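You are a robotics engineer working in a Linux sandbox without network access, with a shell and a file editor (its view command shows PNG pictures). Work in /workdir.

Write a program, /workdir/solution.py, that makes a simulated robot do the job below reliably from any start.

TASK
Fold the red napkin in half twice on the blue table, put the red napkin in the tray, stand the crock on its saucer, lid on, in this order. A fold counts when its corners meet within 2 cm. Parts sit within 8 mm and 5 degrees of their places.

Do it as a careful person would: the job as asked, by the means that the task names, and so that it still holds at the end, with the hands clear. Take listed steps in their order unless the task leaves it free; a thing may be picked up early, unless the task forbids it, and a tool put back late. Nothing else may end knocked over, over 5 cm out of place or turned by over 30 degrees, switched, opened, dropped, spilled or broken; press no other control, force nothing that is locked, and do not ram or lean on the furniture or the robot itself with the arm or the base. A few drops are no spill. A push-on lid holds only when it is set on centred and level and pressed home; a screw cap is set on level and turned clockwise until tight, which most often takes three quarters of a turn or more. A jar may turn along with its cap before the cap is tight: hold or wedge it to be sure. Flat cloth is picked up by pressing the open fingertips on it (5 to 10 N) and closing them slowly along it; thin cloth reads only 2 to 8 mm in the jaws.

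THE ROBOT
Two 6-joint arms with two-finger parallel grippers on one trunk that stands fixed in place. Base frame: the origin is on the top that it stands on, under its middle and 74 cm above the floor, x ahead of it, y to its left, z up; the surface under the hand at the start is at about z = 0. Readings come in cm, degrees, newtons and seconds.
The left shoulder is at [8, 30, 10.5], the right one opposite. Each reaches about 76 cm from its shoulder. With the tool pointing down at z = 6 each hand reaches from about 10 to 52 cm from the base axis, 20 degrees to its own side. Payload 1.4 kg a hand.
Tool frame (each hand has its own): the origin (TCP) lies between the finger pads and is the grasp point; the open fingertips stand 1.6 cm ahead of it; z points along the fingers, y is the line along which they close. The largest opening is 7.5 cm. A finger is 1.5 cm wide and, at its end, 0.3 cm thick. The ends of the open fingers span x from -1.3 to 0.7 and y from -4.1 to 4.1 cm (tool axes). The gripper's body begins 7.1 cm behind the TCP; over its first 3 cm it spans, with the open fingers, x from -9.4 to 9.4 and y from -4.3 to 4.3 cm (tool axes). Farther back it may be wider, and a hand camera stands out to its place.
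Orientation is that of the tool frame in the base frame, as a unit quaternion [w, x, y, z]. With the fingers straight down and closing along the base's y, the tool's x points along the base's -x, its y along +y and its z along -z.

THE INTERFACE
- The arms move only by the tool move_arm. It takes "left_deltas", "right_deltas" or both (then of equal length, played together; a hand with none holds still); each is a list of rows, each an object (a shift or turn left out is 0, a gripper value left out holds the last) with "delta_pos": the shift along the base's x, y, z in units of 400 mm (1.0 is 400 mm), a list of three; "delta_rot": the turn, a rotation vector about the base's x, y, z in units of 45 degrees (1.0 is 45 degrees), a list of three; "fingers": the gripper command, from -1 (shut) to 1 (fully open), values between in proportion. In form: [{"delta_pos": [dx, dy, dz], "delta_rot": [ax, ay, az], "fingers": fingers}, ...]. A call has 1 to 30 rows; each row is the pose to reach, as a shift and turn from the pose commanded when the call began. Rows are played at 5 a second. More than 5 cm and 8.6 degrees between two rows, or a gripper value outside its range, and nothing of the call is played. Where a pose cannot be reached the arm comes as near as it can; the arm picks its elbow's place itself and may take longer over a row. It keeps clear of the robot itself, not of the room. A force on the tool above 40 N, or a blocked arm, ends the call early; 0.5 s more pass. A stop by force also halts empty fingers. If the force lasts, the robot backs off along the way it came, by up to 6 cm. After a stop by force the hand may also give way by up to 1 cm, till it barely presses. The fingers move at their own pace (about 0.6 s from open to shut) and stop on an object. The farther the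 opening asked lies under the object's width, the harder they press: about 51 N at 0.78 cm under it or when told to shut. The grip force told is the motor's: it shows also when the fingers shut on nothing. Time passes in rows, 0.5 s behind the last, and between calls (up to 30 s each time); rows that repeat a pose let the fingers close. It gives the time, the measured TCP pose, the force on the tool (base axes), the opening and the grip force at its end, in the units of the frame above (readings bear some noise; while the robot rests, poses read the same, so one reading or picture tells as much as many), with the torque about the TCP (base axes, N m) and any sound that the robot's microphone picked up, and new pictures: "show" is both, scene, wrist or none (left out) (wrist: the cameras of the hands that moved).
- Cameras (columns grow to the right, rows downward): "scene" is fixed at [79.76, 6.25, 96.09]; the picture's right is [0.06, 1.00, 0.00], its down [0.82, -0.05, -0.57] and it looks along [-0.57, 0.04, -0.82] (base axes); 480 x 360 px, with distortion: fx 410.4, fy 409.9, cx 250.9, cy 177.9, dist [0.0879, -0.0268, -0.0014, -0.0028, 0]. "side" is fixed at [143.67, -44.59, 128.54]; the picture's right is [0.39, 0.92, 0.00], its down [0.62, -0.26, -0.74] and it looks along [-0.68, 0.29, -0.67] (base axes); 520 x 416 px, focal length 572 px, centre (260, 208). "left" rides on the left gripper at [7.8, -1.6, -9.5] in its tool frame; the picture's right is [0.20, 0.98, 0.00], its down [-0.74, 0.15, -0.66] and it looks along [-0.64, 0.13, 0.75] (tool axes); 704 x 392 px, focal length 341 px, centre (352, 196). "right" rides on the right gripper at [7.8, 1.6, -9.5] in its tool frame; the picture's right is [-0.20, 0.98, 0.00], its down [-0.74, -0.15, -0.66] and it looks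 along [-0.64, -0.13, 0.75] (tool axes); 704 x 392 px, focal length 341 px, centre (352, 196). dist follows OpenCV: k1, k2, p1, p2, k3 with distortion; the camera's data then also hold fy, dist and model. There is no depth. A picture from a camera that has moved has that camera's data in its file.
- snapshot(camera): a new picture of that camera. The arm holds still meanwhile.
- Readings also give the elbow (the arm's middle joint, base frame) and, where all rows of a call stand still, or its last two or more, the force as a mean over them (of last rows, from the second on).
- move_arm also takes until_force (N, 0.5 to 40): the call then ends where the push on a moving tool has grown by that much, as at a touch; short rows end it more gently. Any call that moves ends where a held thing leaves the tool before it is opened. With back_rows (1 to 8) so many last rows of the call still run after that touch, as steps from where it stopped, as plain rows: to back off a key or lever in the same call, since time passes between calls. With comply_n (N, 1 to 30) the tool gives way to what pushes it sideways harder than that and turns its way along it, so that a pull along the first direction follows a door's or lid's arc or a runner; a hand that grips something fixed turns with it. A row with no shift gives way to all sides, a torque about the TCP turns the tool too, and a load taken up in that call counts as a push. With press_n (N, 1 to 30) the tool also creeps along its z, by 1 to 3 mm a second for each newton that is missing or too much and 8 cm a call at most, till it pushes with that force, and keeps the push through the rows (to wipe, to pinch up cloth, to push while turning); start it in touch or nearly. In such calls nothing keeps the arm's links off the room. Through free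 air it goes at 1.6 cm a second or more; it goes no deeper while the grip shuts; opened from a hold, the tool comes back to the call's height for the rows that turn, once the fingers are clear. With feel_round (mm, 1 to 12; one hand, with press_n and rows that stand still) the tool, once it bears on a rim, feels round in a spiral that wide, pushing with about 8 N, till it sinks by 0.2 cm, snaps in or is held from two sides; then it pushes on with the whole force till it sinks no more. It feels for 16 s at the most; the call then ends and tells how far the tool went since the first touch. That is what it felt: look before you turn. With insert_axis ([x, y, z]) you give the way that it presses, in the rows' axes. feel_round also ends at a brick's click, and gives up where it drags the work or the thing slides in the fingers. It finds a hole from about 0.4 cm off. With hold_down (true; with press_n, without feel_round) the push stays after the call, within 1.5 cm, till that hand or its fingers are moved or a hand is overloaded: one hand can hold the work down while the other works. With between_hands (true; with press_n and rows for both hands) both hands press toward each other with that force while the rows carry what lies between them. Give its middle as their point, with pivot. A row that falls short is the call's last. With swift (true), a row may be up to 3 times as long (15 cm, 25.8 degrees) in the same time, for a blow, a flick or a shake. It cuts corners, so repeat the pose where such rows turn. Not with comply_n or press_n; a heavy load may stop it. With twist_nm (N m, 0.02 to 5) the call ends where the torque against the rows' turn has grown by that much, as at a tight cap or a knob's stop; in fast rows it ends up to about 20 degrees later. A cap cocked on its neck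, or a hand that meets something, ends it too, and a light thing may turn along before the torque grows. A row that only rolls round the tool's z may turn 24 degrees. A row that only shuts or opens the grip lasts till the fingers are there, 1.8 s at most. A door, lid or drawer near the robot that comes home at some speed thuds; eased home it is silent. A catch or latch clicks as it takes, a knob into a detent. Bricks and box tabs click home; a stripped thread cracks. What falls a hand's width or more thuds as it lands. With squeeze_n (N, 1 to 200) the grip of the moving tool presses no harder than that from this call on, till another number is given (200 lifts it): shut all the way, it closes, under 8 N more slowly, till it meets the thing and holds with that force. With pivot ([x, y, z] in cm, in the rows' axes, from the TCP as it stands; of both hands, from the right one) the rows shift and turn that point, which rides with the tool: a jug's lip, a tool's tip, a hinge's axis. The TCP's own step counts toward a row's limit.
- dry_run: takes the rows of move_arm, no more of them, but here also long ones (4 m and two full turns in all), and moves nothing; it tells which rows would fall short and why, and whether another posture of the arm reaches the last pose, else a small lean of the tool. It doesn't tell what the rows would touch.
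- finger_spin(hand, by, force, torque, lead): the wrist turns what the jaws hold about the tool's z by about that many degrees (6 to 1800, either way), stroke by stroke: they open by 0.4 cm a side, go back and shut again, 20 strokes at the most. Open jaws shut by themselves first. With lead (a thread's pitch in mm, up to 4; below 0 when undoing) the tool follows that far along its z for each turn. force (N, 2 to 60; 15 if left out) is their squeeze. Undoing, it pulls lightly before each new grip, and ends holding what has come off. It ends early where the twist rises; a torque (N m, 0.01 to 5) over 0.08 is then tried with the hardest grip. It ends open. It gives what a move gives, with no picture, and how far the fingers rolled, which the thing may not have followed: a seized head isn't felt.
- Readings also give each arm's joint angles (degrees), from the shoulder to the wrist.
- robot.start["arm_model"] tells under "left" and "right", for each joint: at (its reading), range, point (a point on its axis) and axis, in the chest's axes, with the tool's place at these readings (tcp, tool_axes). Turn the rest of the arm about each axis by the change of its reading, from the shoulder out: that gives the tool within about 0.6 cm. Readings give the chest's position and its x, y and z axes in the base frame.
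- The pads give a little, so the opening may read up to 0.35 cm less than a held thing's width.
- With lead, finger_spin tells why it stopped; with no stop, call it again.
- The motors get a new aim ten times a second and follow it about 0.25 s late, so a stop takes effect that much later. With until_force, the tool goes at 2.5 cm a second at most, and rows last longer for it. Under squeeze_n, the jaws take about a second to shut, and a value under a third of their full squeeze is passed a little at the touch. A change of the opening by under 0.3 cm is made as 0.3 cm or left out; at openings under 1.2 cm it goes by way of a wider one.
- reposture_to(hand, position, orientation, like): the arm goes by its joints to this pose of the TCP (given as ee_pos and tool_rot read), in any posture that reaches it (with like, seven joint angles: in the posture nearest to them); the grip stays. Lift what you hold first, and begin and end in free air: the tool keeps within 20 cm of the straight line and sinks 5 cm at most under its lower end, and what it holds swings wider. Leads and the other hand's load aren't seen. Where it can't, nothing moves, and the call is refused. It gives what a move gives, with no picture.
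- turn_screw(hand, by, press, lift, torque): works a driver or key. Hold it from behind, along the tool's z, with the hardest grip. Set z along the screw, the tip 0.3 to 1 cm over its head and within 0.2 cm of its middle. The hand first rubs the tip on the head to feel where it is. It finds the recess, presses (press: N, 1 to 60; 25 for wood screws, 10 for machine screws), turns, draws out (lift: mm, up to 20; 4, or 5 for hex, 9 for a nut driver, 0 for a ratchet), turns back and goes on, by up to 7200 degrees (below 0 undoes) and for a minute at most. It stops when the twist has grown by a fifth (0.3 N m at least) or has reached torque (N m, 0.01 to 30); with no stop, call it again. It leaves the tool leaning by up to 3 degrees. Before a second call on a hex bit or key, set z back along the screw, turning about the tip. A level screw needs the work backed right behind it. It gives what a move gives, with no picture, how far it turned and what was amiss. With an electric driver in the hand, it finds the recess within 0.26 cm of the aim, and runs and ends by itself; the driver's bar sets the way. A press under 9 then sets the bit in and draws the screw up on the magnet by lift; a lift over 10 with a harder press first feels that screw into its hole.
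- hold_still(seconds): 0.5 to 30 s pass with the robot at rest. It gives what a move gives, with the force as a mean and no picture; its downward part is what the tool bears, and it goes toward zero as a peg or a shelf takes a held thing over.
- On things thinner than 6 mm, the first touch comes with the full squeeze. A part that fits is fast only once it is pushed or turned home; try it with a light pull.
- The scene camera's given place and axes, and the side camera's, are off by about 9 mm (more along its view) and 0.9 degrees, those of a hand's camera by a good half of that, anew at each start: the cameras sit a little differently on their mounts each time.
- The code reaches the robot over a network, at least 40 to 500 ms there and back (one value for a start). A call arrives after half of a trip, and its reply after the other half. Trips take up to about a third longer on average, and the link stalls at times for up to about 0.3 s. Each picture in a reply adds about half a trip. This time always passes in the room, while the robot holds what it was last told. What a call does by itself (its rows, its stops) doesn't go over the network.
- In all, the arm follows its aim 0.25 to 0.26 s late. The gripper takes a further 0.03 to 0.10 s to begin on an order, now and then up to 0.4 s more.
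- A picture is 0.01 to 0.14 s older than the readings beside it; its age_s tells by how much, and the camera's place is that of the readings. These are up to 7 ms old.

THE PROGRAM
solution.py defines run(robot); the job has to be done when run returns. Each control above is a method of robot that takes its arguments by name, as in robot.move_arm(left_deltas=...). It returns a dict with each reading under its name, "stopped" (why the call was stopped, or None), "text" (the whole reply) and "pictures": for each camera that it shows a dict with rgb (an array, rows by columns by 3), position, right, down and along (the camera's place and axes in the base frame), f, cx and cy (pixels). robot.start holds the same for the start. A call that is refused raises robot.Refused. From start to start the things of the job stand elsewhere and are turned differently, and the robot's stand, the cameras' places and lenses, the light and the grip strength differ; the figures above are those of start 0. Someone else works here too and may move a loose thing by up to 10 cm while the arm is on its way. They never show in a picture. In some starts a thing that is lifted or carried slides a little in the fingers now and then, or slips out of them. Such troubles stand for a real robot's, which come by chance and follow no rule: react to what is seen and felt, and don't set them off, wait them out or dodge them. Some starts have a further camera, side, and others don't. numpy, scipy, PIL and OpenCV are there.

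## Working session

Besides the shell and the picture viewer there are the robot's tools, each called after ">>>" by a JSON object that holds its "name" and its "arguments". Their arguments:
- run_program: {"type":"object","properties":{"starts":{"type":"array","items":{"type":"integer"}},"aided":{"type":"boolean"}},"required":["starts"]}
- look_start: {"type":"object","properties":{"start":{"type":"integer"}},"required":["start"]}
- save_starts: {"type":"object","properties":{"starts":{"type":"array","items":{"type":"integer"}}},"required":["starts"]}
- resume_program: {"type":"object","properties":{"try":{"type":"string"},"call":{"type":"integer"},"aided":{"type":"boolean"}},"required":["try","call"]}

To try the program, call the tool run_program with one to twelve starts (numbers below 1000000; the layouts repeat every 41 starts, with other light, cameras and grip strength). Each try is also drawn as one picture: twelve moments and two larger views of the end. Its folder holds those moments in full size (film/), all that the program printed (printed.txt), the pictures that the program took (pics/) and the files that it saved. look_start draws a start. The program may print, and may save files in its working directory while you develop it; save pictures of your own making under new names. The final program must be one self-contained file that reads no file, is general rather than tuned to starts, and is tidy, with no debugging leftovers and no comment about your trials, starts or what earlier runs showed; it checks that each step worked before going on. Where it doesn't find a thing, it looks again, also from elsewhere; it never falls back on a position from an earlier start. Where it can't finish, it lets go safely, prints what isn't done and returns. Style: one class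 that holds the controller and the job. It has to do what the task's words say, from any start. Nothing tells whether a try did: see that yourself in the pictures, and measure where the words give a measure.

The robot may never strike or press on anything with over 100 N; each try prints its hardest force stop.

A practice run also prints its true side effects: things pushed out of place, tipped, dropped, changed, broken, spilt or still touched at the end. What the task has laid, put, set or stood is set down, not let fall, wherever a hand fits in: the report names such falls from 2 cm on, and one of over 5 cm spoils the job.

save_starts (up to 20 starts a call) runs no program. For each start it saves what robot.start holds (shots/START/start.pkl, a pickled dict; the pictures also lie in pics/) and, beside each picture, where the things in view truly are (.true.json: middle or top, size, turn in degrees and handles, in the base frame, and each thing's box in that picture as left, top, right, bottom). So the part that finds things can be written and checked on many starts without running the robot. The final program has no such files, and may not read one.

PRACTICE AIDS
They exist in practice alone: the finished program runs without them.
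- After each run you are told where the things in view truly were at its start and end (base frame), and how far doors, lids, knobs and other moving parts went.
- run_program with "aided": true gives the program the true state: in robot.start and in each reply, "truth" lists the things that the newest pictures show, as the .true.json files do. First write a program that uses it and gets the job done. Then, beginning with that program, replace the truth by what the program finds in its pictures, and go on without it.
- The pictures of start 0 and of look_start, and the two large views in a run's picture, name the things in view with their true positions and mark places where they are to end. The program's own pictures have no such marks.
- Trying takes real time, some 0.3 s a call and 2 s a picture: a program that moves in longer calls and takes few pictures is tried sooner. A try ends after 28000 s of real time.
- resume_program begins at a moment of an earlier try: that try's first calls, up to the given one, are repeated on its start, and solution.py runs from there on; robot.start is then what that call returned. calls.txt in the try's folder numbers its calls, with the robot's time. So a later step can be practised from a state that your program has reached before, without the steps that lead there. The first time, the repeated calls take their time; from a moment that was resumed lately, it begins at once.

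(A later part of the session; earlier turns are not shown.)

```bash
cd /workdir; cat dev/p1_geom.py dev/p2_vision.py
```

```text
import math
from collections import namedtuple

import cv2
import numpy as np
from scipy import ndimage, optimize, spatial
from scipy.spatial.transform import Rotation

HANDS = ("left", "right")
OTHER = {"left": "right", "right": "left"}
MIRROR = {"left": np.ones(6), "right": np.array([-1.0, 1, 1, 1, -1, -1])}
UP = np.array([0.0, 0.0, 1.0])
DOWN = np.diag([-1.0, 1.0, -1.0])
BASE = {"left": np.array([6.0, 30.0]), "right": np.array([6.0, -30.0])}
# Balls that cover the gripper, its camera and its fingers (tool frame: x, y, z, radius).
GRIPPER = np.array([[-4.4, 0, -16.6, 5.5], [-4.4, 0, -10, 5.5], [3, 0, -12, 3], [9, 0, -11.5, 3],
                    [-2, 0, -4.5, 4.5], [0, 0, 0, 1.6]])
APART = 5.5  # least gap between the two arms
POLE = np.array([[0, 0, z, 5.0] for z in range(0, 80, 8)])


def vec(*a):
    return np.array(a, float)


def unit(v):
    v = np.asarray(v, float)
    return v / max(np.linalg.norm(v), 1e-9)


def turn(axis, degrees):
    return Rotation.from_rotvec(unit(axis) * math.radians(degrees)).as_matrix()


def rotvec(R):
    return Rotation.from_matrix(R).as_rotvec(degrees=True)


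def from_quat(q):
    return Rotation.from_quat([q[1], q[2], q[3], q[0]]).as_matrix()


def to_quat(R):
    q = Rotation.from_matrix(R).as_quat()
    return [float(q[3]), float(q[0]), float(q[1]), float(q[2])]


def heading(v):
    return math.degrees(math.atan2(v[1], v[0]))


def toward(headings):
    return np.stack([np.cos(np.radians(headings)), np.sin(np.radians(headings))], -1)


def wrap(a, period=360.0):
    return (a + period / 2) % period - period / 2


def tool(yaw, lean=0.0):
    """Tool frame turned by yaw about the vertical, its fingers leaning toward that heading."""
    return turn(UP, yaw) @ turn((0, -1, 0), lean) @ DOWN


def dipped(R, low):
    """The tool tilted so that its finger toward a level vector is the lower one, by as many degrees as that is long."""
    return turn(np.cross(UP, R[:, 1]), low[:2] @ R[:2, 1]) @ R


def aligned(x, z):
    """The tool frame with this x whose fingers point as nearly as can be along z."""
    x = unit(x)
    z = unit(z - (z @ x) * x)
    return np.column_stack([x, np.cross(z, x), z])


def joints(hand, p, R):
    """Base, shoulder, elbow, wrist pitch, wrist yaw and roll angles of a tool pose; out of reach, the arm is straight."""
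    x, z = R[:, 0], R[:, 2]
    w = p - 4.4 * x - 16.63 * z
    az = math.atan2(w[1] - BASE[hand][1], w[0] - BASE[hand][0])
    rad, lat = vec(math.cos(az), math.sin(az), 0), vec(-math.sin(az), math.cos(az), 0)
    pitch = math.atan2(z @ rad, z[2]) % (2 * math.pi)
    r = math.hypot(*(w[:2] - BASE[hand])) - 2.0 - 7.4 * math.sin(pitch)
    h = w[2] - 10.5 - 7.4 * math.cos(pitch)
    bend = math.acos(max(-1.0, min(1.0, (r * r + h * h - 26.4 ** 2 - 25.22 ** 2) / (2 * 26.4 * 25.22))))
    shoulder = math.atan2(r, h) - math.atan2(25.22 * math.sin(bend), 26.4 + 25.22 * math.cos(bend))
    elbow = bend + math.radians(13.76)
    x0 = math.cos(pitch) * rad - math.sin(pitch) * UP
    roll = math.atan2(x @ np.cross(z, x0), x @ x0)
    return np.degrees([az, shoulder, elbow, pitch - shoulder - elbow, math.asin(np.clip(z @ lat, -1, 1)), roll])


def forward(hand, q):
    """Tool pose at the angles that joints() gives."""
    az, shoulder, elbow, wrist, side, roll = np.radians(q)
    rad, lat = vec(math.cos(az), math.sin(az), 0), vec(-math.sin(az), math.cos(az), 0)
    link = lambda a: math.sin(a) * rad + math.cos(a) * UP
    pitch = shoulder + elbow + wrist
    w = vec(*BASE[hand], 10.5) + 2 * rad + 26.4 * link(shoulder)
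    w = w + 25.22 * link(shoulder + elbow - math.radians(13.76)) + 7.4 * link(pitch)
    z = math.cos(side) * link(pitch) + math.sin(side) * lat
    x0 = link(pitch + math.pi / 2)
    x = math.cos(roll) * x0 + math.sin(roll) * np.cross(z, x0)
    return w + 4.4 * x + 16.63 * z, np.column_stack([x, np.cross(z, x), z])


def slack(q):
    """Degrees between joint angles and their nearest limit."""
    return min(140 - abs(q[0]), q[1] + 35, 112 - q[1], q[2] - 30, 170 - q[2],
               87 - abs(q[3]), 85 - abs(q[4]), 117 - abs(q[5]))


def body(hand, q):
    """The arm as balls: rows of x, y, z and radius."""
    az, shoulder, elbow = np.radians(q[:3])
    rad = vec(math.cos(az), math.sin(az), 0)
    link = lambda a: math.sin(a) * rad + math.cos(a) * UP
    s = vec(*BASE[hand], 10.5) + 2 * rad
    e = s + 26.4 * link(shoulder)
    w = e + 25.22 * link(shoulder + elbow - math.radians(13.76))
    p, R = forward(hand, q)
    arm = [s, (s + e) / 2, e, (2 * e + w) / 3, (e + 2 * w) / 3, w]
    return np.vstack([np.c_[arm, np.full(6, 5.5)], np.c_[p + GRIPPER[:, :3] @ R.T, GRIPPER[:, 3]]])


def gap(a, b):
    """Least distance between two sets of balls."""
    return (np.linalg.norm(a[:, None, :3] - b[None, :, :3], axis=2) - a[:, None, 3] - b[None, :, 3]).min()


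def unhindered(hand, q):
    """Whether the arm, in this posture, keeps off its own base and the robot's pole."""
    balls = body(hand, q)
    return gap(balls[7:], np.vstack([balls[:2], [*BASE[hand], 4, 5]])) > 0.6 and gap(balls[2:], POLE) > 3.5


# ---------------------------------------------------------------- cameras and colours

CAMERA_AT = {"left": vec(7.83, -1.6, -9.5), "right": vec(7.83, 1.6, -9.5)}
CAMERA_AXES = {"left": np.array([[0.203, 0.979, 0], [-0.739, 0.153, -0.656], [-0.642, 0.133, 0.755]]),
               "right": np.array([[-0.203, 0.979, 0], [-0.739, -0.153, -0.656], [-0.642, -0.133, 0.755]])}
HAND_LENS = {"f": 340.7, "fy": 340.7, "cx": 352.0, "cy": 196.0, "dist": None}
FINGER = np.array([[0.6, 0, 1.7], [0.6, 0.4, 1.7], [-0.7, 0, 1.7], [0.6, 2.9, -5.9], [0.6, 0, -7.1],
                   [0.6, 2.9, -7.1], [-7, 0, -7.1], [-7, 2.9, -7.1]])


def project(view, points):
    """Pixels and depths of points."""
    d = (np.asarray(points, float) - view["at"]) @ view["axes"].T
    depth = d[..., 2]
    x, y = d[..., 0] / np.maximum(depth, 0.5), d[..., 1] / np.maximum(depth, 0.5)
    if view["dist"] is not None:
        k1, k2, p1, p2, k3 = view["dist"]
        r2 = np.minimum(x * x + y * y, 1.5)
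        k = 1 + r2 * (k1 + r2 * (k2 + r2 * k3))
        x, y = x * k + 2 * p1 * x * y + p2 * (r2 + 2 * x * x), y * k + p1 * (r2 + 2 * y * y) + 2 * p2 * x * y
    return np.stack([view["cx"] + view["f"] * x, view["cy"] + view["fy"] * y], -1), depth


def sample(image, uv, fill=0):
    uv = np.clip(np.asarray(uv, np.float32) - 0.5, -9, 9999)
    if uv.ndim == 2:
        return sample(image, uv[None] + 0.5, fill)[0]
    return cv2.remap(image, uv[..., 0], uv[..., 1], cv2.INTER_LINEAR, borderValue=(fill,) * 4)


def plane(origin, step, shape, z):
    """Points of a level grid; rows run along x and columns along y."""
    i, j = np.indices(shape)
    return np.dstack([origin[0] + i * step, origin[1] + j * step, np.full(shape, float(z))])


def unhidden(at, axes, width, margin):
    """Pixels of a hand camera (placed in the tool frame) that the fingers leave free."""
    free = np.ones((392, 704), np.uint8)
    for side in (-1, 1):
        uv = project(dict(HAND_LENS, at=at, axes=axes), (FINGER + [0, width / 2, 0]) * [1, side, 1])[0]
        cv2.fillConvexPoly(free, cv2.convexHull(uv.astype(np.int32)), 0)
    free[335:, 150:570] = 0
    return cv2.erode(free, np.ones((2 * margin + 1,) * 2, np.uint8))


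def log_colours(rgb):
    """Log red/green, log blue/green and log brightness."""
    log = np.log(cv2.GaussianBlur(rgb.astype(np.float32), (0, 0), 0.6) + 4)
    return np.dstack([log[..., 0] - log[..., 1], log[..., 2] - log[..., 1], log[..., 1]])


def blueness(colour):
    return colour[..., 1] - colour[..., 0]


def bluest(colours):
    """The colour of the bluest large part of a picture."""
    coarse = colours[::3, ::3]
    lit = coarse[coarse[..., 2] >= min(4.0, np.median(coarse[..., 2]))]
    return np.median(lit[blueness(lit) > np.percentile(blueness(lit), 95) - 0.15], axis=0)


def step_up(x, lo, hi):
    return np.clip((x - lo) / (hi - lo), 0, 1)


def materials(t):
    """How much each pixel looks like each material, by its log colour less the table's."""
    a, b, light = t[..., 0], t[..., 1], t[..., 2]
    redness, warmth = a + 1.3 * b, a - b
    lit = step_up(light, -1.5, -1.1)
    return {"table": step_up(-warmth, -0.22, -0.12) * step_up(light, -0.9, -0.6),
            "clay": step_up(a, 0.45, 0.58) * step_up(-b, 0.28, 0.38) * step_up(-redness, -0.45, -0.3) * lit,
            "rust": step_up(a, 0.32, 0.45) * step_up(-b, 0.15, 0.25) * step_up(-redness, -0.5, -0.35) * lit,
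            "wood": step_up(-b, 0.3, 0.4) * step_up(a, 0.24, 0.3) * step_up(-a, -0.6, -0.5) * step_up(light, -0.8, -0.5),
            "cream": step_up(-b, 0.08, 0.15) * step_up(b, -0.42, -0.35) * step_up(-a, -0.36, -0.3) * step_up(light, -0.1, 0.15),
            "glaze": step_up(-b, 0.15, 0.22) * step_up(b, -0.48, -0.4) * step_up(-a, -0.42, -0.35) * lit,
            "red": step_up(redness, 0.25, 0.45) * step_up(a, 0.45, 0.6) * step_up(light + a, -1.1, -0.7)}


# ---------------------------------------------------------------- the tray and the crockery

SIZES = {"saucer": (7.0, 1.6), "lid": (5.4, 4.0), "crock": (5.3, 6.5)}  # radius and height
RIMS = {"saucer": (7.0, 1.5), "lid": (5.4, 1.2), "crock": (4.75, 6.5)}  # the same of the edge that is measured
# Of a grasp: how far aside and how high it lies, its depth past the TCP, the opening before and the least after it.
GRASPS = {"crock": (5.0, 5.3, 0.3, 3.2, 0.1), "lid": (0.0, 3.4, 0.7, 5.0, 0.8)}
WELL, SEAT = 0.5, 5.7  # height of the crock's foot on the saucer, and of the lid's foot over the crock's
TRAY = (12.5, 2.0)  # mean half side and height of its rim
STUFF = {"saucer": "cream", "lid": "clay", "crock": "glaze", "tray": "wood"}  # what lies inside that edge
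MAP_ORIGIN, MAP_STEP, MAP_SHAPE = (-12.0, -100.0), 0.5, (200, 400)


def ring(middle, radius, z=0.0):
    a = np.linspace(0, 2 * np.pi, 48, endpoint=False)
    return np.c_[middle[0] + radius * np.cos(a), middle[1] + radius * np.sin(a), np.full(48, z)]


def outline(name, place):
    """Points round a thing's rim; place is its foot's x, y and z or, of the tray, x, y, turn and excess length."""
    if name in RIMS:
        return ring(place, RIMS[name][0], place[2] + RIMS[name][1])
    s = np.linspace(-0.85, 0.85, 16)
    one = np.ones(16)
    rim = np.vstack([np.c_[one, s], np.c_[-s, one], np.c_[-one, -s], np.c_[s, -one]])
    rim = rim * (TRAY[0] + vec(1, -1) * place[3])
    return np.c_[rim, np.full(64, TRAY[1])] @ turn(UP, place[2]).T + vec(place[0], place[1], 0)


def overhead(view, kinds, z):
    """Material maps of a picture, drawn on the level at height z; zero where it shows nothing."""
    points = plane(MAP_ORIGIN, MAP_STEP, MAP_SHAPE, z)
    uv, depth = project(view, points)
    steep = (view["at"][2] - z) / np.linalg.norm(points - view["at"], axis=2)
    seen = sample(view["free"].astype(np.float32), uv) * (depth > 3) * (steep > 0.35)
    return [(sample(view["is"][k], uv) * seen).astype(np.float32) for k in kinds]


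def band(image, inner, outer):
    r = np.hypot(*(np.indices((41, 41)) - 20.0)) * MAP_STEP
    kernel = ((r >= inner) & (r <= outer)).astype(np.float32)
    return cv2.filter2D(image, -1, kernel / kernel.sum(), borderType=cv2.BORDER_CONSTANT)


def likeness(view, name):
    """Map of how well the picture shows the thing at each place, from 0 to 1."""
    if name == "crock":
        glaze, rust, table = overhead(view, ("glaze", "rust", "table"), 6.3)
        fit = np.clip(band(glaze - table - rust, 0, 4), 0, 1) * np.minimum(1, 3 * band(rust, 4.4, 6.2))
        return np.clip(fit, 0, 1) * np.clip(2.5 * band(table, 6.5, 8.5), 0, 1)
    if name == "napkin":
        red, table = overhead(view, ("red", "table"), 2)
        return np.clip(4 * band(red, 0, 6), 0, 1) * np.clip(1 - band(table, 0, 4), 0, 1)
    stuff, table = overhead(view, (STUFF[name], "table"), 1.5)
    if name == "tray":
        return np.clip(band(stuff - 2 * table, 0, 10), 0, 1)
    r = RIMS[name][0]
    return np.clip(band(stuff - table, 0, r - 0.5), 0, 1) * np.clip(1.3 * band(table - stuff, r + 0.8, r + 2.5), 0, 1)


def spot(views, name, taken=()):
    """Where the pictures best agree on a thing, or None."""
    maps = [likeness(v, name) for v in views]
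    xy = plane(MAP_ORIGIN, MAP_STEP, MAP_SHAPE, 0)[..., :2]
    total = cv2.GaussianBlur(sum(cv2.dilate(m, np.ones((7, 7))) ** 2 for m in maps), (0, 0), 3)
    for place, radius in taken:
        total[np.linalg.norm(xy - place[:2], axis=2) < radius] = 0
    peak = xy[np.unravel_index(total.argmax(), total.shape)]
    weight = sum(m ** 3 for m in maps) * (np.linalg.norm(xy - peak, axis=2) < (8 if name == "tray" else 4))
    if total.max() < 0.15 or weight.sum() <= 0:
        return None
    place = (xy * weight[..., None]).sum((0, 1)) / weight.sum()
    return tray_turn(views, place) if name == "tray" else vec(*place, 0)


def tray_turn(views, near):
    """The tray's middle and turn, from a rough middle."""
    evidence = sum(w - t for w, t in (overhead(v, ("wood", "table"), 1.5) for v in views))
    i, j = np.round((near - MAP_ORIGIN) / MAP_STEP).astype(int)
    patch = np.tanh(np.pad(evidence, 50)[i:i + 101, j:j + 101])
    grid = (np.indices((69, 69)) - 34.0).transpose(1, 2, 0) * MAP_STEP
    best = (-np.inf,)
    for angle in range(-45, 45, 3):
        inside = np.abs(grid @ turn(UP, angle)[:2, :2]).max(2) < TRAY[0]
        fit = cv2.matchTemplate(patch, inside.astype(np.float32), cv2.TM_CCORR)
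        shift = np.array(np.unravel_index(fit.argmax(), fit.shape)) - 16
        best = max(best, (fit.max(), *(MAP_ORIGIN + (np.array([i, j]) + shift) * MAP_STEP), angle))
    return vec(*best[1:], 0)


def rim_edges(view, name, place, reach):
    """Rim points that the picture shows: their indices, pixels and normals."""
    rim = outline(name, place)
    uv, depth = project(view, rim)
    along = project(view, rim + 0.01 * (np.roll(rim, -1, 0) - np.roll(rim, 1, 0)))[0] - uv
    if name == "tray":
        along = project(view, rim + 0.01 * np.repeat(rim[1::16] - rim[::16], 16, axis=0))[0] - uv
    normal = np.c_[-along[:, 1], along[:, 0]] / (np.linalg.norm(along, axis=1)[:, None] + 1e-9)
    offsets = np.arange(-reach - 4, reach + 4.1, 0.5)
    line = uv[:, None] + normal[:, None] * offsets[:, None]
    warm, free = sample(view["warm"], line), sample(view["free"], line)
    stuff, table = sample(view["is"][STUFF[name]], line), sample(view["is"]["table"], line)
    inner = np.maximum(stuff[:, 2:-14], stuff[:, 5:-11])
    outer = np.maximum(table[:, 16:], warm[:, 16:] < -2)
    if name == "lid":
        outer = np.maximum(outer, sample(view["is"]["glaze"], line)[:, 16:])
    if name == "crock":
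        warm, rust = -60 * sample(view["tints"][..., 0], line), sample(view["is"]["rust"], line)
        outer = np.maximum(rust[:, 10:-6], rust[:, 12:-4])
    drop = (warm[:, 6:-10] - warm[:, 10:-6]) * (inner > 0.4) * (outer > 0.4) * free[:, 16:] * free[:, :-16]
    rows = np.arange(len(rim))
    k = np.clip(drop.argmax(1), 1, drop.shape[1] - 2)
    a, m, b = drop[rows, k - 1], drop[rows, k], drop[rows, k + 1]
    found = uv + normal * (offsets[8 + k] + 0.5 * np.clip(0.5 * (a - b) / (a - 2 * m + b - 1e-6), -0.5, 0.5))[:, None]
    # On the near side the wall under the rim would be taken for it.
    outward = rim - vec(place[0], place[1], rim[0, 2])
    sight = view["at"] - rim
    facing = (outward * sight).sum(1) / np.linalg.norm(outward, axis=1) / sight[:, 2]
    limit = 0.3 if name == "tray" else 1.5
    good = (m > 7) & (depth > 4) & (facing < limit) & (sight[:, 2] > 0.4 * np.linalg.norm(sight, axis=1))
    return rows[good], found[good], normal[good]


def measure(views, name, place):
    """A thing's place fitted to its rim in the pictures, from a rough one; None if it is not there."""
    place = np.array(place, float)
    free = 3 if name == "tray" else 2

    def misfit(x):
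        rim = outline(name, np.r_[x, place[free:]])
        return np.concatenate([((project(v, rim[k])[0] - uv) * normal).sum(1) for v, k, uv, normal in seen])
    for reach in (22, 10, 5):
        seen = [(v, *rim_edges(v, name, place, reach)) for v in views]
        if sum(len(s[1]) for s in seen) < 12:
            return None
        fit = optimize.least_squares(misfit, place[:free], loss="cauchy", f_scale=reach / 4)
        place[:free] = fit.x
    snug = np.concatenate([s[1] for s in seen])[np.abs(fit.fun) < 2.5]
    return place if len(set(snug)) >= 14 else None


def fingertips(view):
    """Pixels of the two open fingertips in a hand picture, where they stand out."""
    grey = cv2.GaussianBlur(view["rgb"].max(2), (0, 0), 0.8).astype(np.float32)
    camera = dict(HAND_LENS, at=CAMERA_AT[view["name"]], axes=CAMERA_AXES[view["name"]])
    found = {}
    for side in (-1, 1):
        u, v = project(camera, tip_point(side, view["width"]))[0].astype(int)
        patch = grey[v - 42:v + 75, u - 55:u + 55]
        dark = np.percentile(patch[-25:], 15)
        level = min(dark + 28, (dark + np.percentile(patch[:40], 30)) / 2)
        count, labels = cv2.connectedComponents((patch < level).astype(np.uint8))
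        if not labels[-1].any() or level < dark + 14:
            continue
        rows, cols = np.nonzero(labels == np.bincount(labels[-1][labels[-1] > 0]).argmax())
        top = rows.min()
        if top > 2 and (rows == top + 6).sum() < 18 and 10 < (rows == top + 25).sum() < 42:
            found[side] = vec(cols[rows < top + 3].mean() + u - 54.5, top + v - 42)
    return found


def tip_point(side, width):
    return vec(0.5, side * (width / 2 + 0.22), 1.63)
```

```bash
cd /workdir; cat dev/p3_cloth.py
```

```text
# ---------------------------------------------------------------- the napkin

SIDE = 31.4
CELL, CELLS = 0.25, 320  # the grid on which the napkin is mapped
FAR, NEAR = (0, 3), (1, 2)  # the left and the right corner of a side
CHECK = 2.35  # from one stripe of its pattern to the next
HEMS = (-0.33, 0.88)  # how far the first stripe lies inside one edge, and inside the opposite one
NIP = 2.0  # how far inside its closed corner the quartered napkin is taken
Shape = namedtuple("Shape", "cells red rim area")  # the napkin as it lies, seen from above
Grip = namedtuple("Grip", "point turn way")  # where and how the fingers are set down, and the way into the cloth


def depth_map(mask):
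    """How far each point of the coarse map lies inside a region; negative outside."""
    return (cv2.distanceTransform(mask, cv2.DIST_L2, 3) - cv2.distanceTransform(1 - mask, cv2.DIST_L2, 3)) * MAP_STEP - 1


def table_top(views):
    """The coarse map of how far each point lies inside the blue table's edge."""
    votes = sum(overhead(v, ("table",), 0)[0] * (1 if v["name"] in HANDS else 0.2) for v in views)
    blue = cv2.morphologyEx((votes > 0.9).astype(np.uint8), cv2.MORPH_OPEN, np.ones((9, 9), np.uint8))
    count, labels, stats, _ = cv2.connectedComponentsWithStats(blue)
    cells = np.argwhere(labels == 1 + stats[1:, cv2.CC_STAT_AREA].argmax())[:, ::-1]
    top = cv2.fillConvexPoly(np.zeros_like(blue), cv2.convexHull(cells.astype(np.int32)), 1)
    return depth_map(cv2.erode(top, np.ones((1, 7), np.uint8)))


def distance_to(name, place, xy):
    """Level distance from points to a rigid thing; negative inside it."""
    if name in RIMS:
        return np.linalg.norm(xy - place[:2], axis=-1) - SIZES[name][0]
    local = np.abs((xy - place[:2]) @ turn(UP, place[2])[:2, :2]) - TRAY[0] - vec(1, -1) * place[3]
    return np.linalg.norm(np.maximum(local, 0), axis=-1) + np.minimum(local.max(-1), 0)


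def cloth_evidence(view, points, hidden):
    """For a grid of points: how well the picture shows them as napkin, how well as bare table, and how red."""
    uv, depth = project(view, points)
    sight = view["at"] - points
    far = np.linalg.norm(sight, axis=2)
    t = sample(view["tints"], uv)
    seen = (sample(view["free"], uv) > 0) & (depth > 3) & (sight[..., 2] > 0.45 * far)
    for x, y, z, radius in hidden:
        along = np.clip(((vec(x, y, z) - points) * sight).sum(2) / far ** 2, 0, 1)
        seen &= np.linalg.norm(points + along[..., None] * sight - vec(x, y, z), axis=2) > radius
    warmth = t[..., 0] - t[..., 1]
    red = (sample(view["is"]["red"], uv) > 0.5) & seen
    red = cv2.morphologyEx(red.astype(np.uint8), cv2.MORPH_OPEN, np.ones((2, 2), np.uint8))
    near_red = cv2.distanceTransform(1 - red, cv2.DIST_L2, 3) * CELL < 1.9
    cloth = seen & ((red > 0) | near_red & (warmth > 0.2) & (t[..., 1] > -0.29) & (t[..., 2] > -1.5))
    bare = seen & ~cloth & (t[..., 2] > -1.0)
    quality = view["f"] / far * (sight[..., 2] / far) ** 2
    return np.array([quality * cloth, quality * bare, t[..., 0]])


def silhouette(cloth, bare):
    """Mask of the largest patch where the evidence speaks for the napkin."""
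    square = np.ones((3, 3), np.uint8)
    mask = cv2.morphologyEx((cloth > bare).astype(np.uint8), cv2.MORPH_CLOSE, square)
    mask = cv2.morphologyEx(ndimage.binary_fill_holes(mask).astype(np.uint8), cv2.MORPH_OPEN, square)
    count, labels, stats, _ = cv2.connectedComponentsWithStats(cv2.dilate(mask, square))
    return mask * (labels == 1 + stats[1:, cv2.CC_STAT_AREA].argmax()) if count > 1 else mask


def shape_of(xy, mask, red):
    contours = cv2.findContours(mask, cv2.RETR_EXTERNAL, cv2.CHAIN_APPROX_NONE)[0]
    return Shape(xy[mask > 0], red[mask > 0], xy[0, 0] + CELL * np.vstack(contours)[:, 0, ::-1], mask.sum() * CELL ** 2)


def pointed(shape):
    """How far each point of the outline juts out: 0 on a straight edge and 1 at a square corner."""
    around = spatial.cKDTree(shape.cells).query_ball_point(shape.rim, 4.0, return_length=True) * CELL ** 2
    return np.clip(2 - around / (4 * math.pi), 0, 1)


def inward(shape, point):
    """The way from a point of the outline into the cloth."""
    return unit(shape.cells[np.linalg.norm(shape.cells - point, axis=1) < 5].mean(0) - point)


def nearest(points, point):
    return points[np.linalg.norm(points - point, axis=1).argmin()]


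def corners(shape, ahead):
    """Corners of the four straight sides that fit the outline: far left, near left, near right, far right."""
    rim = shape.rim
    box = cv2.boxPoints(cv2.minAreaRect(rim.astype(np.float32))).astype(float)
    for reach in (2.5, 1.2, 0.7):
        lines = []
        for a, b in zip(box, np.roll(box, -1, 0)):
            along = unit(b - a)
            s, off = (rim - a) @ along, (rim - a) @ (-along[1], along[0])
            used = (s > 1) & (s < np.linalg.norm(b - a) - 1) & (np.abs(off) < reach)
            if used.sum() > 12:
                fit = cv2.fitLine(rim[used].astype(np.float32), cv2.DIST_L1, 0, 0.01, 0.01)[:, 0].astype(float)
                if abs(fit[:2] @ along) > 0.95:
                    along, a = fit[:2], fit[2:]
            normal = vec(-along[1], along[0])
            normal *= np.sign(normal @ (a - box.mean(0)))
            lines.append([*normal, normal @ a + CELL / 2])
        lines = np.array(lines)
        box = np.array([np.linalg.lstsq(lines[[k - 1, k], :2], lines[[k - 1, k], 2], rcond=None)[0] for k in range(4)])
    box = box[np.argsort([heading(c - box.mean(0)) for c in box])]
    return np.roll(box, -np.argmax([unit(box[k] - box[(k + 1) % 4]) @ ahead[:2] for k in range(4)]), 0)


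def sides(box):
    """Lengths of the left, near, right and far side."""
    return np.linalg.norm(box - np.roll(box, -1, 0), axis=1)


def blunt(shape, box):
    """How far the cloth falls short of each corner."""
    return np.array([np.linalg.norm(nearest(shape.rim, c) - c) for c in box])


def ragged(rim, box):
    """How far points of the outline stray from the four sides."""
    polygon = box.astype(np.float32)
    return np.percentile([abs(cv2.pointPolygonTest(polygon, (float(x), float(y)), True)) for x, y in rim], 98)


def lies_open(shape, box):
    return np.abs(sides(box) - SIDE).max() < 1.5 and blunt(shape, box).max() < 2.6 and ragged(shape.rim, box) < 1.6


def hems(shape, square):
    """How far the pattern's first stripe lies inside the left, near, right and far edge of the flat napkin."""
    fit = []
    for ends in zip(square, np.roll(square, -1, 0)):
        inside = (shape.cells - ends[0]) @ square_to(ends, square.mean(0) - ends[0])[1]
        weight = np.maximum(1 - np.abs(inside - 1.2 - CHECK) / CHECK, 0)
        fit.append(weight * (shape.red - weight @ shape.red / weight.sum()) @ np.cos(2 * np.pi * (inside - HEMS[0]) / CHECK))
    return np.array([HEMS[int(fit[k] < fit[k - 2])] for k in range(4)])


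def top_corner(shape, corner, axes, hem):
    """The outermost place near a corner of the outline where the pattern runs as at a corner of the cloth; or None.

    The axes point along the two edges that meet there, and hem tells how far along each the first stripe lies.
    """
    def scan(image, kernel):
        return cv2.filter2D(image, -1, kernel.astype(np.float32), borderType=cv2.BORDER_CONSTANT)

    def mean(image):
        return ndimage.gaussian_filter(image * mask, 1.6 / CELL) / np.maximum(ndimage.gaussian_filter(mask, 1.6 / CELL), 1e-3)
    origin = nearest(shape.cells, corner) - 64 * CELL
    index = np.round((shape.cells - origin) / CELL).astype(int)
    used = (np.abs(index - 64) <= 64).all(1)
    mask, red = np.zeros((2, 129, 129), np.float32)
    mask[tuple(index[used].T)], red[tuple(index[used].T)] = 1, shape.red[used]
    red -= mean(red)
    red *= mask / np.sqrt(mean(red ** 2) + 1e-4)
    fits = []
    for angle in range(-28, 29, 4):
        uv = CELL * (np.indices((65, 65)).transpose(1, 2, 0) - 32) @ turn(UP, angle)[:2, :2] @ axes.T
        stripes = np.clip(2.2 * np.cos(2 * np.pi * (uv - hem) / CHECK), -1, 1)
        checks = stripes.sum(2) + 0.35 * stripes.prod(2)
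        bands = [((uv[..., e] - 0.15) // CHECK == row) & (np.abs(uv[..., 1 - e] - 1.5 - CHECK) < CHECK) for e in (0, 1) for row in (0, 1)]
        fits.append([scan(red, (checks - checks[band].mean()) * band / checks[band].std() / band.sum()) for band in bands])
        fits[-1].append(scan(1 - mask, (np.abs(uv - 3.15) < 2.85).all(2) * (uv.sum(2) > 2) * CELL ** 2))
    total = np.array(fits)[:, :4].mean(1)
    *bands, bare = np.take_along_axis(np.array(fits), total.argmax(0)[None, None], 0)[0]
    fit = np.min(bands, axis=0)
    peaks = (total.max(0) == ndimage.maximum_filter(total.max(0), 5)) & (fit > 0.45) & (bare < 0.5)
    found = (origin + CELL * np.argwhere(peaks) - corner) @ axes.T
    merit = np.where((np.abs(found - 2) < 5).all(1), np.minimum(fit[peaks], 0.68) - 0.055 * found.sum(1), 0)
    return found[merit.argmax()] if merit.max(initial=0) > 0.25 else None


def misfit(shape, box, k, hem):
    """How far apart the corners lie that should meet at corner k of the folded napkin; infinite if the top one is not seen."""
    top, lengths = top_corner(shape, box[k], corner_axes(box, k), hem), sides(box)
    if top is None:
        return math.inf
    # Where the outline is too long for the folds, the top layer sticks out and hides the corners beneath.
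    if lengths[1] > 0.75 * SIDE:
        hidden = 0, 1.6 * (lengths[min(k, 2)] - 15.8)
    else:
        hidden = 1.6 * (lengths[[1, 3]].mean() - 15.3), lengths[0] - 16
    return np.linalg.norm(np.maximum(np.abs(top - 0.2), hidden))


def drift(before, after, point):
    """How well the pattern round a point is found again in a later picture, and how far it has shifted."""
    def patch(view, half):
        return sample(view["is"]["red"].astype(np.float32), project(view, plane(point - half, 0.1, (20 * half + 1,) * 2, 0.3))[0])
    fit = cv2.matchTemplate(patch(after, 10), patch(before, 5), cv2.TM_CCOEFF_NORMED)
    shift = 0.1 * np.array(np.unravel_index(fit.argmax(), fit.shape)) - 5
    return fit.max() * (np.linalg.norm(shift) < 4.5), shift


def followed(before, after, points):
    """Where points of the cloth have got to between two pictures; None if none of them is found again."""
    found = [drift(before, after, p) for p in points]
    fit, shift = max(found, key=lambda f: f[0])
    return points + [s if f > 0.8 and np.linalg.norm(s - shift) < 2.2 else shift for f, s in found] if fit > 0.8 else None


def bezier(points, count):
    s = np.linspace(0, 1, count)[:, None, None]
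    return sum(math.comb(3, k) * s ** k * (1 - s) ** (3 - k) * p for k, p in enumerate(points))


def trailing(paths, way, length):
    """Which way a thing points that is drawn along these paths and trails so far behind."""
    ways = [np.broadcast_to(way, paths[0].shape)]
    for step in np.diff(paths, axis=0):
        ahead = length * ways[-1] + step
        ways.append(ahead / np.linalg.norm(ahead, axis=-1, keepdims=True))
    return np.array(ways)


def diagonal(box, k):
    """The way from a corner into the cloth."""
    return unit(unit(box[k - 1] - box[k]) + unit(box[(k + 1) % 4] - box[k]))


def corner_axes(box, k):
    """Two directions, square to each other, along the sides from corner k to corner 3 - k and to its other neighbour."""
    middle = diagonal(box, k)
    return np.array([unit(middle + unit(edge - (edge @ middle) * middle)) for edge in box[[3 - k, k ^ 1]] - box[k]])


def over_corner(box, k, angle=45):
    """The end of a stroke that passes over corner k at an angle to the side toward corner 3 - k, and the way into the cloth."""
    inner = toward(angle) @ corner_axes(box, k)
    return box[k] + 1.3 * (diagonal(box, k) - inner), inner


def border(box):
    """Points along the four sides."""
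    return np.linspace(box, np.roll(box, -1, 0), 8, endpoint=False).reshape(-1, 2)


def square_to(ends, way):
    """The direction of the side between two corners, and the one square to it that is nearest a way."""
    along = unit(ends[0] - ends[1])
    return np.array([along, unit(way - (way @ along) * along)])
```

```bash
cd /workdir; cat dev/p4_base.py
```

```text
# ---------------------------------------------------------------- controller and job

class Unfinished(Exception):
    """A step of the job could not be done."""


REST = {"left": vec(20, -15, 65, 80, 0, 0), "right": vec(-20, -15, 65, 80, 0, 0)}
SWEEP = [vec(az, -10, 65, 82, 28 * way, 105 * way) for az, way in ((-10, -1), (30, 1), (70, -1), (-30, 1), (20, 0), (85, 1))]
HOME = joints("left", vec(39, 30, 11), DOWN)  # the posture at which the tool's place reads true
SPREAD = np.r_[0.4, 0.4, 0.4, 2.3, 1.3, 2.2, np.full(3, 0.38), np.full(3, 0.35), np.full(3, 0.17)]


class Job:
    def __init__(self, robot):
        self.robot = robot
        self.state = robot.start
        self.errors = {h: np.zeros(15) for h in HANDS}
        self.errors.update(scene=np.zeros(6), side=np.zeros(6))
        self.aim = {h: self.reading(h) for h in HANDS}
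        self.jaws = {h: 7.5 for h in HANDS}
        self.adrift = set()  # hands whose aim is known only roughly, since a row fell short
        self.holding = set()  # hands that have pinched the napkin and not let it go
        self.places = {}
        self.disturbed = False  # whether a thing has been moved since room for the napkin was chosen
        self.loose = None  # where the open corners of the folded napkin lie
        self.lenience = 0.0  # by how much the checks of the folds have been eased
        self.lookouts = {}
        self.blues = {}  # of each camera, the bluest colour in each of its pictures

    # ------------------------------------------------------------ moving

    def reading(self, hand):
        return vec(*self.state[hand + "_ee_pos"]), from_quat(self.state[hand + "_tool_rot"])

    def angles(self, hand):
        return joints(hand, *self.reading(hand))

    def pose(self, hand):
        return self.true(hand, self.angles(hand))

    def shift(self, hand, e):
        return forward(hand, HOME)[0] - forward(hand, HOME + e[:6])[0] + e[12:]

    def true(self, hand, q, errors=None):
        """Where the tool truly is at these readings; the errors are of joints, camera mount and tool."""
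        e = self.errors[hand] if errors is None else errors
        p, R = forward(hand, q + e[:6])
        return p + self.shift(hand, e), R

    def width(self, hand):
        return self.state[hand + "_width"]

    def posture(self, hand, p, R):
        """Joint readings that truly put the tool at p, turned as nearly to R as the arm reaches; or None."""
        offsets = self.errors[hand][:6]
        p = p - self.shift(hand, self.errors[hand])
        axis = np.cross(vec(*(p[:2] - BASE[hand]), 0), UP)
        for extra in sorted(np.arange(-70, 125, 1.5), key=abs):
            leaning = turn(axis, extra) @ R
            q = joints(hand, p, leaning)
            for _ in range(3):
                if abs(q[5]) > 113:
                    leaning = turn(leaning[:, 2], math.copysign(112, q[5]) - q[5]) @ leaning
                    q = joints(hand, p, leaning)
            if slack(q - offsets) > 0 and unhindered(hand, q):
                return q - offsets
        return None

    def command(self, hand, p, R):
        q = self.posture(hand, p, R)
        if q is None:
            raise Unfinished("a place is out of reach")
        return q

    def exactly(self, hand, p, R, margin=1.0):
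        """The arm's balls if it reaches this very pose, else None."""
        q = joints(hand, p - self.shift(hand, self.errors[hand]), R)
        if slack(q - self.errors[hand][:6]) > margin and unhindered(hand, q):
            return body(hand, q)
        return None

    def leeway(self, poses):
        """The least shift along x that brings all of these (hand, place, turn) into reach."""
        for x in sorted(np.arange(-15, 15.1, 1.5), key=lambda x: abs(x - 0.1)):
            if all(self.posture(hand, p + (x, 0, 0), R) is not None for hand, p, R in poses):
                return vec(x, 0, 0)
        raise Unfinished("a place is out of reach")

    def within_reach(self, hand, p, R):
        """This pose of an empty hand, shifted along x as far as need be, or else with the tool upright."""
        try:
            return p + self.leeway([(hand, p, R)]), R
        except Unfinished:
            R = tool(heading(p[:2] - BASE[hand]))
            return p + self.leeway([(hand, p, R)]), R

    def play(self, tracks, jaws=None, rest=0, **options):
        """Send each hand through its joint angles, a row each; jaws gives openings in cm, one or one a row."""
        count = max(len(t) for t in tracks.values()) + rest
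        for first in range(0, count, 30):
            rows, aim, widths = {}, {}, {}
            for hand, track in tracks.items():
                p0, R0 = self.aim[hand]
                opening = np.broadcast_to((jaws or {}).get(hand, self.jaws[hand]), count)
                rows[hand + "_deltas"] = []
                for k in range(first, min(count, first + 30)):
                    p, R = aim[hand] = forward(hand, track[min(k, len(track) - 1)])
                    widths[hand] = float(opening[k])
                    rows[hand + "_deltas"].append({"delta_pos": ((p - p0) / 40).tolist(),
                                                   "delta_rot": (rotvec(R @ R0.T) / 45).tolist(),
                                                   "fingers": min(1.0, widths[hand] / 3.75 - 1)})
            try:
                self.state = self.robot.move_arm(**rows, **options)
            except self.robot.Refused as refusal:
                raise Unfinished(f"a move was refused ({refusal})") from refusal
            self.aim.update(aim)
            self.jaws.update(widths)
            if self.state["stopped"] or "out of reach" in self.state["text"]:
                for hand in tracks:
                    if self.state["stopped"] or "short by 0.0 cm" not in self.state["text"]:
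                        self.aim[hand] = self.reading(hand)
                    else:
                        self.aim[hand] = self.aim[hand][0], self.reading(hand)[1]
                if not self.state["stopped"]:
                    self.adrift.update(tracks)
                return False
        return True

    def thin(self, routes, step):
        """Rows along finely sampled joint routes, none longer than step cm or the matching turn."""
        def resampled(route, marks, way):
            return np.array([np.interp(marks, way, joint) for joint in np.transpose(route)]).T
        routes = {h: resampled(r, np.arange(2 * len(r) - 1) / 2, range(len(r))) for h, r in routes.items()}
        lengths = []
        for hand, route in routes.items():
            poses = [forward(hand, q) for q in route]
            lengths.append([max(np.linalg.norm(b[0] - a[0]) / step,
                                np.linalg.norm(rotvec(b[1] @ a[1].T)) / max(7.5, 1.65 * step))
                            for a, b in zip(poses, poses[1:])])
        way = np.r_[0, np.cumsum(np.max(lengths, axis=0) + 1e-6)]
        marks = np.linspace(0, way[-1], math.ceil(way[-1]) + 1)[1:]
        return {h: resampled(r, marks, way) for h, r in routes.items()}

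    def aimed(self, hand):
        return joints(hand, *self.aim[hand])

    def route(self, hand, goal):
        """Joint angles on the way to these, with the hand kept up."""
        route = np.linspace(self.aimed(hand), goal, 21)
        floor = min(forward(hand, route[0])[0][2], forward(hand, goal)[0][2], 14)
        for q in route[1:-1]:
            while forward(hand, q)[0][2] < floor and q[1] > -30:
                q[1] -= 1
        return route

    def swing(self, goals, jaws=None, step=8.0, **options):
        """Go by the joints to these angles, with empty hands; by way of their rest if the arms would come close."""
        left, right = (self.route(h, goals.get(h, self.aimed(h)))[2:-2:2] for h in HANDS)
        idle = [h for h in HANDS if h not in self.holding]
        if idle and min(gap(body("left", a), body("right", b)) for a, b in zip(left, right)) < APART - 1:
            self.play(self.thin({h: self.route(h, REST[h]) for h in idle}, step), swift=True)
        return self.play(self.thin({h: self.route(h, q) for h, q in goals.items()}, step), jaws, swift=step > 4.6, **options)

    def rest(self, *hands):
        """Take empty hands out of the way."""
        if any(np.abs(self.aimed(h) - REST[h]).max() > 0.1 for h in hands):
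            self.swing({h: REST[h] for h in hands})
        for hand in self.adrift.intersection(hands):
            p, R = self.aim[hand] = forward(hand, REST[hand])
            self.state = self.robot.reposture_to(hand=hand, position=p.tolist(), orientation=to_quat(R),
                                                 like=self.state[hand + "_joint angles"])
            self.adrift.remove(hand)

    def glide(self, ways, jaws=None, step=4.0, **options):
        """Take each hand in straight lines through its list of true poses."""
        routes = {}
        for hand, way in ways.items():
            way = [self.true(hand, self.aimed(hand))] + list(way)
            route = [self.aimed(hand)]
            for (p0, R0), (p1, R1) in zip(way, way[1:]):
                spin = rotvec(R1 @ R0.T)
                for s in np.linspace(0, 1, 9)[1:]:
                    R = Rotation.from_rotvec(spin * s, degrees=True).as_matrix() @ R0
                    q = self.posture(hand, p0 + (p1 - p0) * s, R)
                    route.append(route[-1] if q is None else q)
            routes[hand] = route
        return self.play(self.thin(routes, step), jaws, **options)

    def settle(self, goals, within=0.15, tries=3):
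        """Take out what the soft joints lag behind these true poses."""
        for _ in range(tries):
            tracks = {}
            for hand, (p, R) in goals.items():
                q = self.posture(hand, p, R)
                if q is not None and np.linalg.norm(self.pose(hand)[0] - p) > within:
                    tracks[hand] = [self.aimed(hand) + np.clip(q - self.angles(hand), -2, 2)]
                    tracks[hand][0][3] = min(tracks[hand][0][3], 87.0)
            if not tracks or not self.play(tracks):
                break

    def hold(self, jaws, rows=1, **options):
        return self.play({h: [self.aimed(h)] * rows for h in jaws}, jaws, **options)

    # ------------------------------------------------------------ seeing

    def placed(self, view, errors=None):
        """The view with its camera where it truly was."""
        e = self.errors[view["name"]] if errors is None else errors
        if view["name"] in HANDS:
            p, R = self.true(view["name"], view["q"], e)
            at, axes = self.mount(view["name"], e)
            return dict(view, at=p + R @ at, axes=axes @ R.T)
        spin = Rotation.from_rotvec(e[3:], degrees=True).as_matrix()
        return dict(view, at=view["given"][0] + e[:3], axes=view["given"][1] @ spin.T)

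    def mount(self, hand, errors=None):
        e = self.errors[hand] if errors is None else errors
        return CAMERA_AT[hand] + e[6:9], CAMERA_AXES[hand] @ Rotation.from_rotvec(e[9:12], degrees=True).as_matrix().T

    def view(self, name, picture):
        rgb = np.asarray(picture["rgb"])
        smooth = cv2.GaussianBlur(rgb.astype(np.float32), (0, 0), 0.8)
        view = {"name": name, "rgb": rgb, "f": picture["f"], "fy": picture.get("fy", picture["f"]),
                "cx": picture["cx"], "cy": picture["cy"], "dist": picture.get("dist"),
                "given": (vec(*picture["position"]), np.array([picture["right"], picture["down"], picture["along"]])),
                "colours": log_colours(rgb), "warm": smooth[..., 0] - smooth[..., 2], "free": np.ones(rgb.shape[:2], np.uint8)}
        self.blues.setdefault(name, []).append(bluest(view["colours"]))
        self.paint(view)
        if name in HANDS:
            view["q"], view["width"] = self.angles(name), self.width(name)
            view["free"] = unhidden(*self.mount(name), view["width"], 7 if self.errors[name].any() else 20)
        return self.placed(view)

    def paint(self, view):
        """Tell the materials in a picture by comparison with the table, the bluest thing in its camera's first pictures."""
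        seen, known = bluest(view["colours"]), max(self.blues[view["name"]][:5], key=blueness)
        view["tints"] = view["colours"] - (seen if abs(blueness(seen - known)) < 0.1 else known)
        view["is"] = materials(view["tints"])

    def look(self, name):
        return self.view(name, self.robot.snapshot(camera=name)["pictures"][name])

    def lookout_table(self, hand):
        """Random postures at base angle 0 from which the hand camera looks downward."""
        if hand not in self.lookouts:
            rng = np.random.default_rng(0)
            rows = []
            for q in rng.uniform([0, -28, 32, 55, -55, -112], [0, 65, 125, 82, 55, 112], (4000, 6)):
                p, R = forward(hand, q)
                at, axes = p + R @ CAMERA_AT[hand], CAMERA_AXES[hand] @ R.T
                if p[2] > 13 and at[2] > 17 and axes[2, 2] < -0.45 and p[0] > 16:
                    rows.append((q, at - vec(*BASE[hand], 0), axes, p[2]))
            self.lookouts[hand] = [np.array(column) for column in zip(*rows)]
        return self.lookouts[hand]

    def lookout(self, hand, points, width, unlike=(), other=None, above=13):
        """Joint angles from which the hand camera shows these points best."""
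        qs, at, axes, height = self.lookout_table(hand)
        free = unhidden(*self.mount(hand), width, 18)
        free[:14], free[-14:], free[:, :14], free[:, -14:] = 0, 0, 0, 0
        local = points[::1 + len(points) // 24] - vec(*BASE[hand], 0)
        ranked = []
        for az in np.clip(heading(local.mean(0)) + np.arange(-30, 31, 10), -95, 95):
            sight = (local @ turn(UP, az))[None] - at[:, None]
            d = sight @ axes.transpose(0, 2, 1)
            uv = (vec(352, 196) + 340.7 * d[..., :2] / np.maximum(d[..., 2:], 0.5)).astype(int)
            seen = free[np.clip(uv[..., 1], 0, 391), np.clip(uv[..., 0], 0, 703)]
            far = np.linalg.norm(sight, axis=2)
            merit = (seen * np.minimum(1, 30 / far) * (sight[..., 2] / far) ** 2).mean(1) * seen.mean(1) ** 2
            q = qs + vec(az, 0, 0, 0, 0, 0)
            score = merit * np.exp(-np.abs(q - self.aimed(hand)).max(1) / 400) * (height > above)
            for used in unlike:
                score = score * step_up(np.abs(q - used).max(1), 0, 110)
            order = np.argsort(-score)
            ranked += [(score[i], q[i]) for i in np.r_[order[:40], order[40:600:8]]]
        others = body(OTHER[hand], self.aimed(OTHER[hand]) if other is None else other)
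        for score, q in sorted(ranked, key=lambda r: -r[0]):
            way = np.linspace(q, self.aimed(hand), 7)[:5]
            if all(gap(body(hand, on_way), others) > APART + 1 and unhindered(hand, on_way) for on_way in way):
                return q - self.errors[hand][:6]
        return REST[hand]

    # ------------------------------------------------------------ finding the things, and the arms' errors

    def visit(self, goals, width=7.5):
        """Pictures from the hand cameras at these joint angles."""
        self.swing(goals, {h: width for h in goals}, step=9.0, rest=1)
        return [self.look(h) for h in goals]

    def find_things(self, views):
        taken = []
        for name, room in (("tray", 15), ("saucer", 8), ("lid", 7), ("crock", 7), ("napkin", 0)):
            self.places[name] = spot(views, name, taken)
            if self.places[name] is not None:
                taken.append((self.places[name], room))
        return len(taken) == 5

    def survey(self):
        """Find every thing, and fit the errors of joints and cameras to the things' outlines."""
        views = [self.view(n, p) for n, p in self.state["pictures"].items()]
        self.glide({h: [(self.pose(h)[0] + 5 * UP, turn(self.pose(h)[1][:, 1], -15) @ self.pose(h)[1])] for h in HANDS})
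        for k, posture in enumerate(SWEEP):
            views += self.visit({h: posture * MIRROR[h] for h in HANDS})
            if k in (1, 2):
                views += [self.look(n) for n in ("scene", "side") if n in self.robot.start["pictures"]]
            for view in views if k else ():
                self.paint(view)
            if k and self.find_things(views):
                break
        else:
            raise Unfinished("not found: " + ", ".join(n for n, p in self.places.items() if p is None))
        self.calibrate(views, (30, 14, 7))
        used = {h: [v["q"] for v in views if v["name"] == h] for h in HANDS}
        for k in range(4):
            goals = {}
            for hand in HANDS:
                near = sorted(STUFF, key=lambda n: np.linalg.norm(self.places[n][:2] - BASE[hand]))
                near = [n for n in near if np.linalg.norm(self.places[n][:2] - BASE[hand]) < 48] or near[:1]
                name = near[k % len(near)]
                goals[hand] = self.lookout(hand, outline(name, self.places[name])[::4], 7.5, used[hand][1:],
                                           goals.get(OTHER[hand], REST[OTHER[hand]]))
                used[hand].append(goals[hand])
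            views += self.visit(goals)
        self.calibrate(views, (14, 7, 4))
        self.inside = table_top([self.placed(v) for v in views])

    def spotted(self, views, name):
        """A thing's rough place in these pictures, away from the other things; or None."""
        others = [n for n in STUFF if n != name and name != "napkin"]
        return spot(views, name, [(self.places[n], 15 if n == "tray" else 4) for n in others])

    def search(self, name):
        """Look round the table for a thing whose place is not known any more."""
        self.rest(*HANDS)
        views = [self.look("scene")]
        for posture in SWEEP:
            views += self.visit({h: posture * MIRROR[h] for h in HANDS}, 0.0)
            found = self.spotted(views, name)
            if found is not None:
                self.places[name] = found
                return
        raise Unfinished(f"the {name} is not to be seen")

    def watch(self, view, names=STUFF):
        """Follow the rigid things that a picture of the scene shows away from their places; which they are."""
        moved = []
        for name in names:
            found = measure([view], name, self.places[name])
            rough = self.spotted([view], name) if found is None else None
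            found = found if rough is None else measure([view], name, rough)
            if found is not None and 1.5 < np.linalg.norm((found - self.places[name])[:2]) < 13:
                self.places[name] = found
                moved.append(name)
        self.disturbed |= bool(moved)
        return moved

    def calibrate(self, views, reaches):
        """Least squares over the errors of arms and cameras and the places of the rigid things."""
        names = list(self.errors) + list(STUFF)
        value = lambda n: self.errors[n] if n in self.errors else self.places[n]
        ends = np.cumsum([len(value(n)) for n in names])
        part = {n: np.arange(end - len(value(n)), end) for n, end in zip(names, ends)}
        x = np.concatenate([value(n) for n in names])
        mean, spread = x.copy(), np.full(len(x), 3.0)
        for n in self.errors:
            mean[part[n]], spread[part[n]] = 0, SPREAD if n in HANDS else 0.6
        spread[[part[n][2] for n in RIMS]] = 0.01
        tips = {(h, side): [] for h in HANDS for side in (-1, 1)}
        for view in views:
            if view["name"] in HANDS and view["width"] > 7.3:
                for side, uv in view.setdefault("tips", fingertips(view)).items():
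                    tips[view["name"], side].append(uv)

        def tip_misfit(hand, side, uv):
            def misfit(x):
                at, axes = self.mount(hand, x[part[hand]])
                return (project(dict(HAND_LENS, at=at, axes=axes), tip_point(side, 7.5))[0] - uv) / 1.2
            return misfit, part[hand][6:12], 99.0, 1.0

        def rim_misfit(view, reach):
            now = self.placed(view, x[part[view["name"]]])
            seen = {n: rim_edges(now, n, x[part[n]], reach if view["name"] in HANDS else reach / 2) for n in STUFF}
            seen = {n: s for n, s in seen.items() if len(s[0]) > 7}

            def misfit(x):
                now = self.placed(view, x[part[view["name"]]])
                return np.concatenate([((project(now, outline(n, x[part[n]])[k])[0] - uv) * normal).sum(1)
                                       for n, (k, uv, normal) in seen.items()])
            count = sum(len(s[0]) for s in seen.values())
            noise = 1.5 if view["name"] in HANDS else 0.7
            return misfit, np.concatenate([part[n] for n in [view["name"], *seen]]), reach / 3, \
                min(1, 10 / count) / noise ** 2 if count else 0

        for reach in reaches:
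            terms = [tip_misfit(h, side, np.median(uv, axis=0)) for (h, side), uv in tips.items() if uv]
            terms += [t for t in (rim_misfit(v, reach) for v in views) if t[3]]
            slopes = [np.transpose([(f(x + 0.01 * (np.arange(len(x)) == i)) - f(x)) * 100 for i in used])
                      for f, used, _, _ in terms]
            for _ in range(6):
                H, g = np.diag(spread ** -2), (x - mean) / spread ** 2
                for (f, used, scale, weight), J in zip(terms, slopes):
                    r = f(x)
                    w = weight / (1 + (r / scale) ** 2)
                    H[np.ix_(used, used)] += J.T @ (J * w[:, None])
                    g[used] += J.T @ (w * r)
                x = x - np.linalg.solve(H, g)
        for n in names:
            value(n)[:] = x[part[n]]
```

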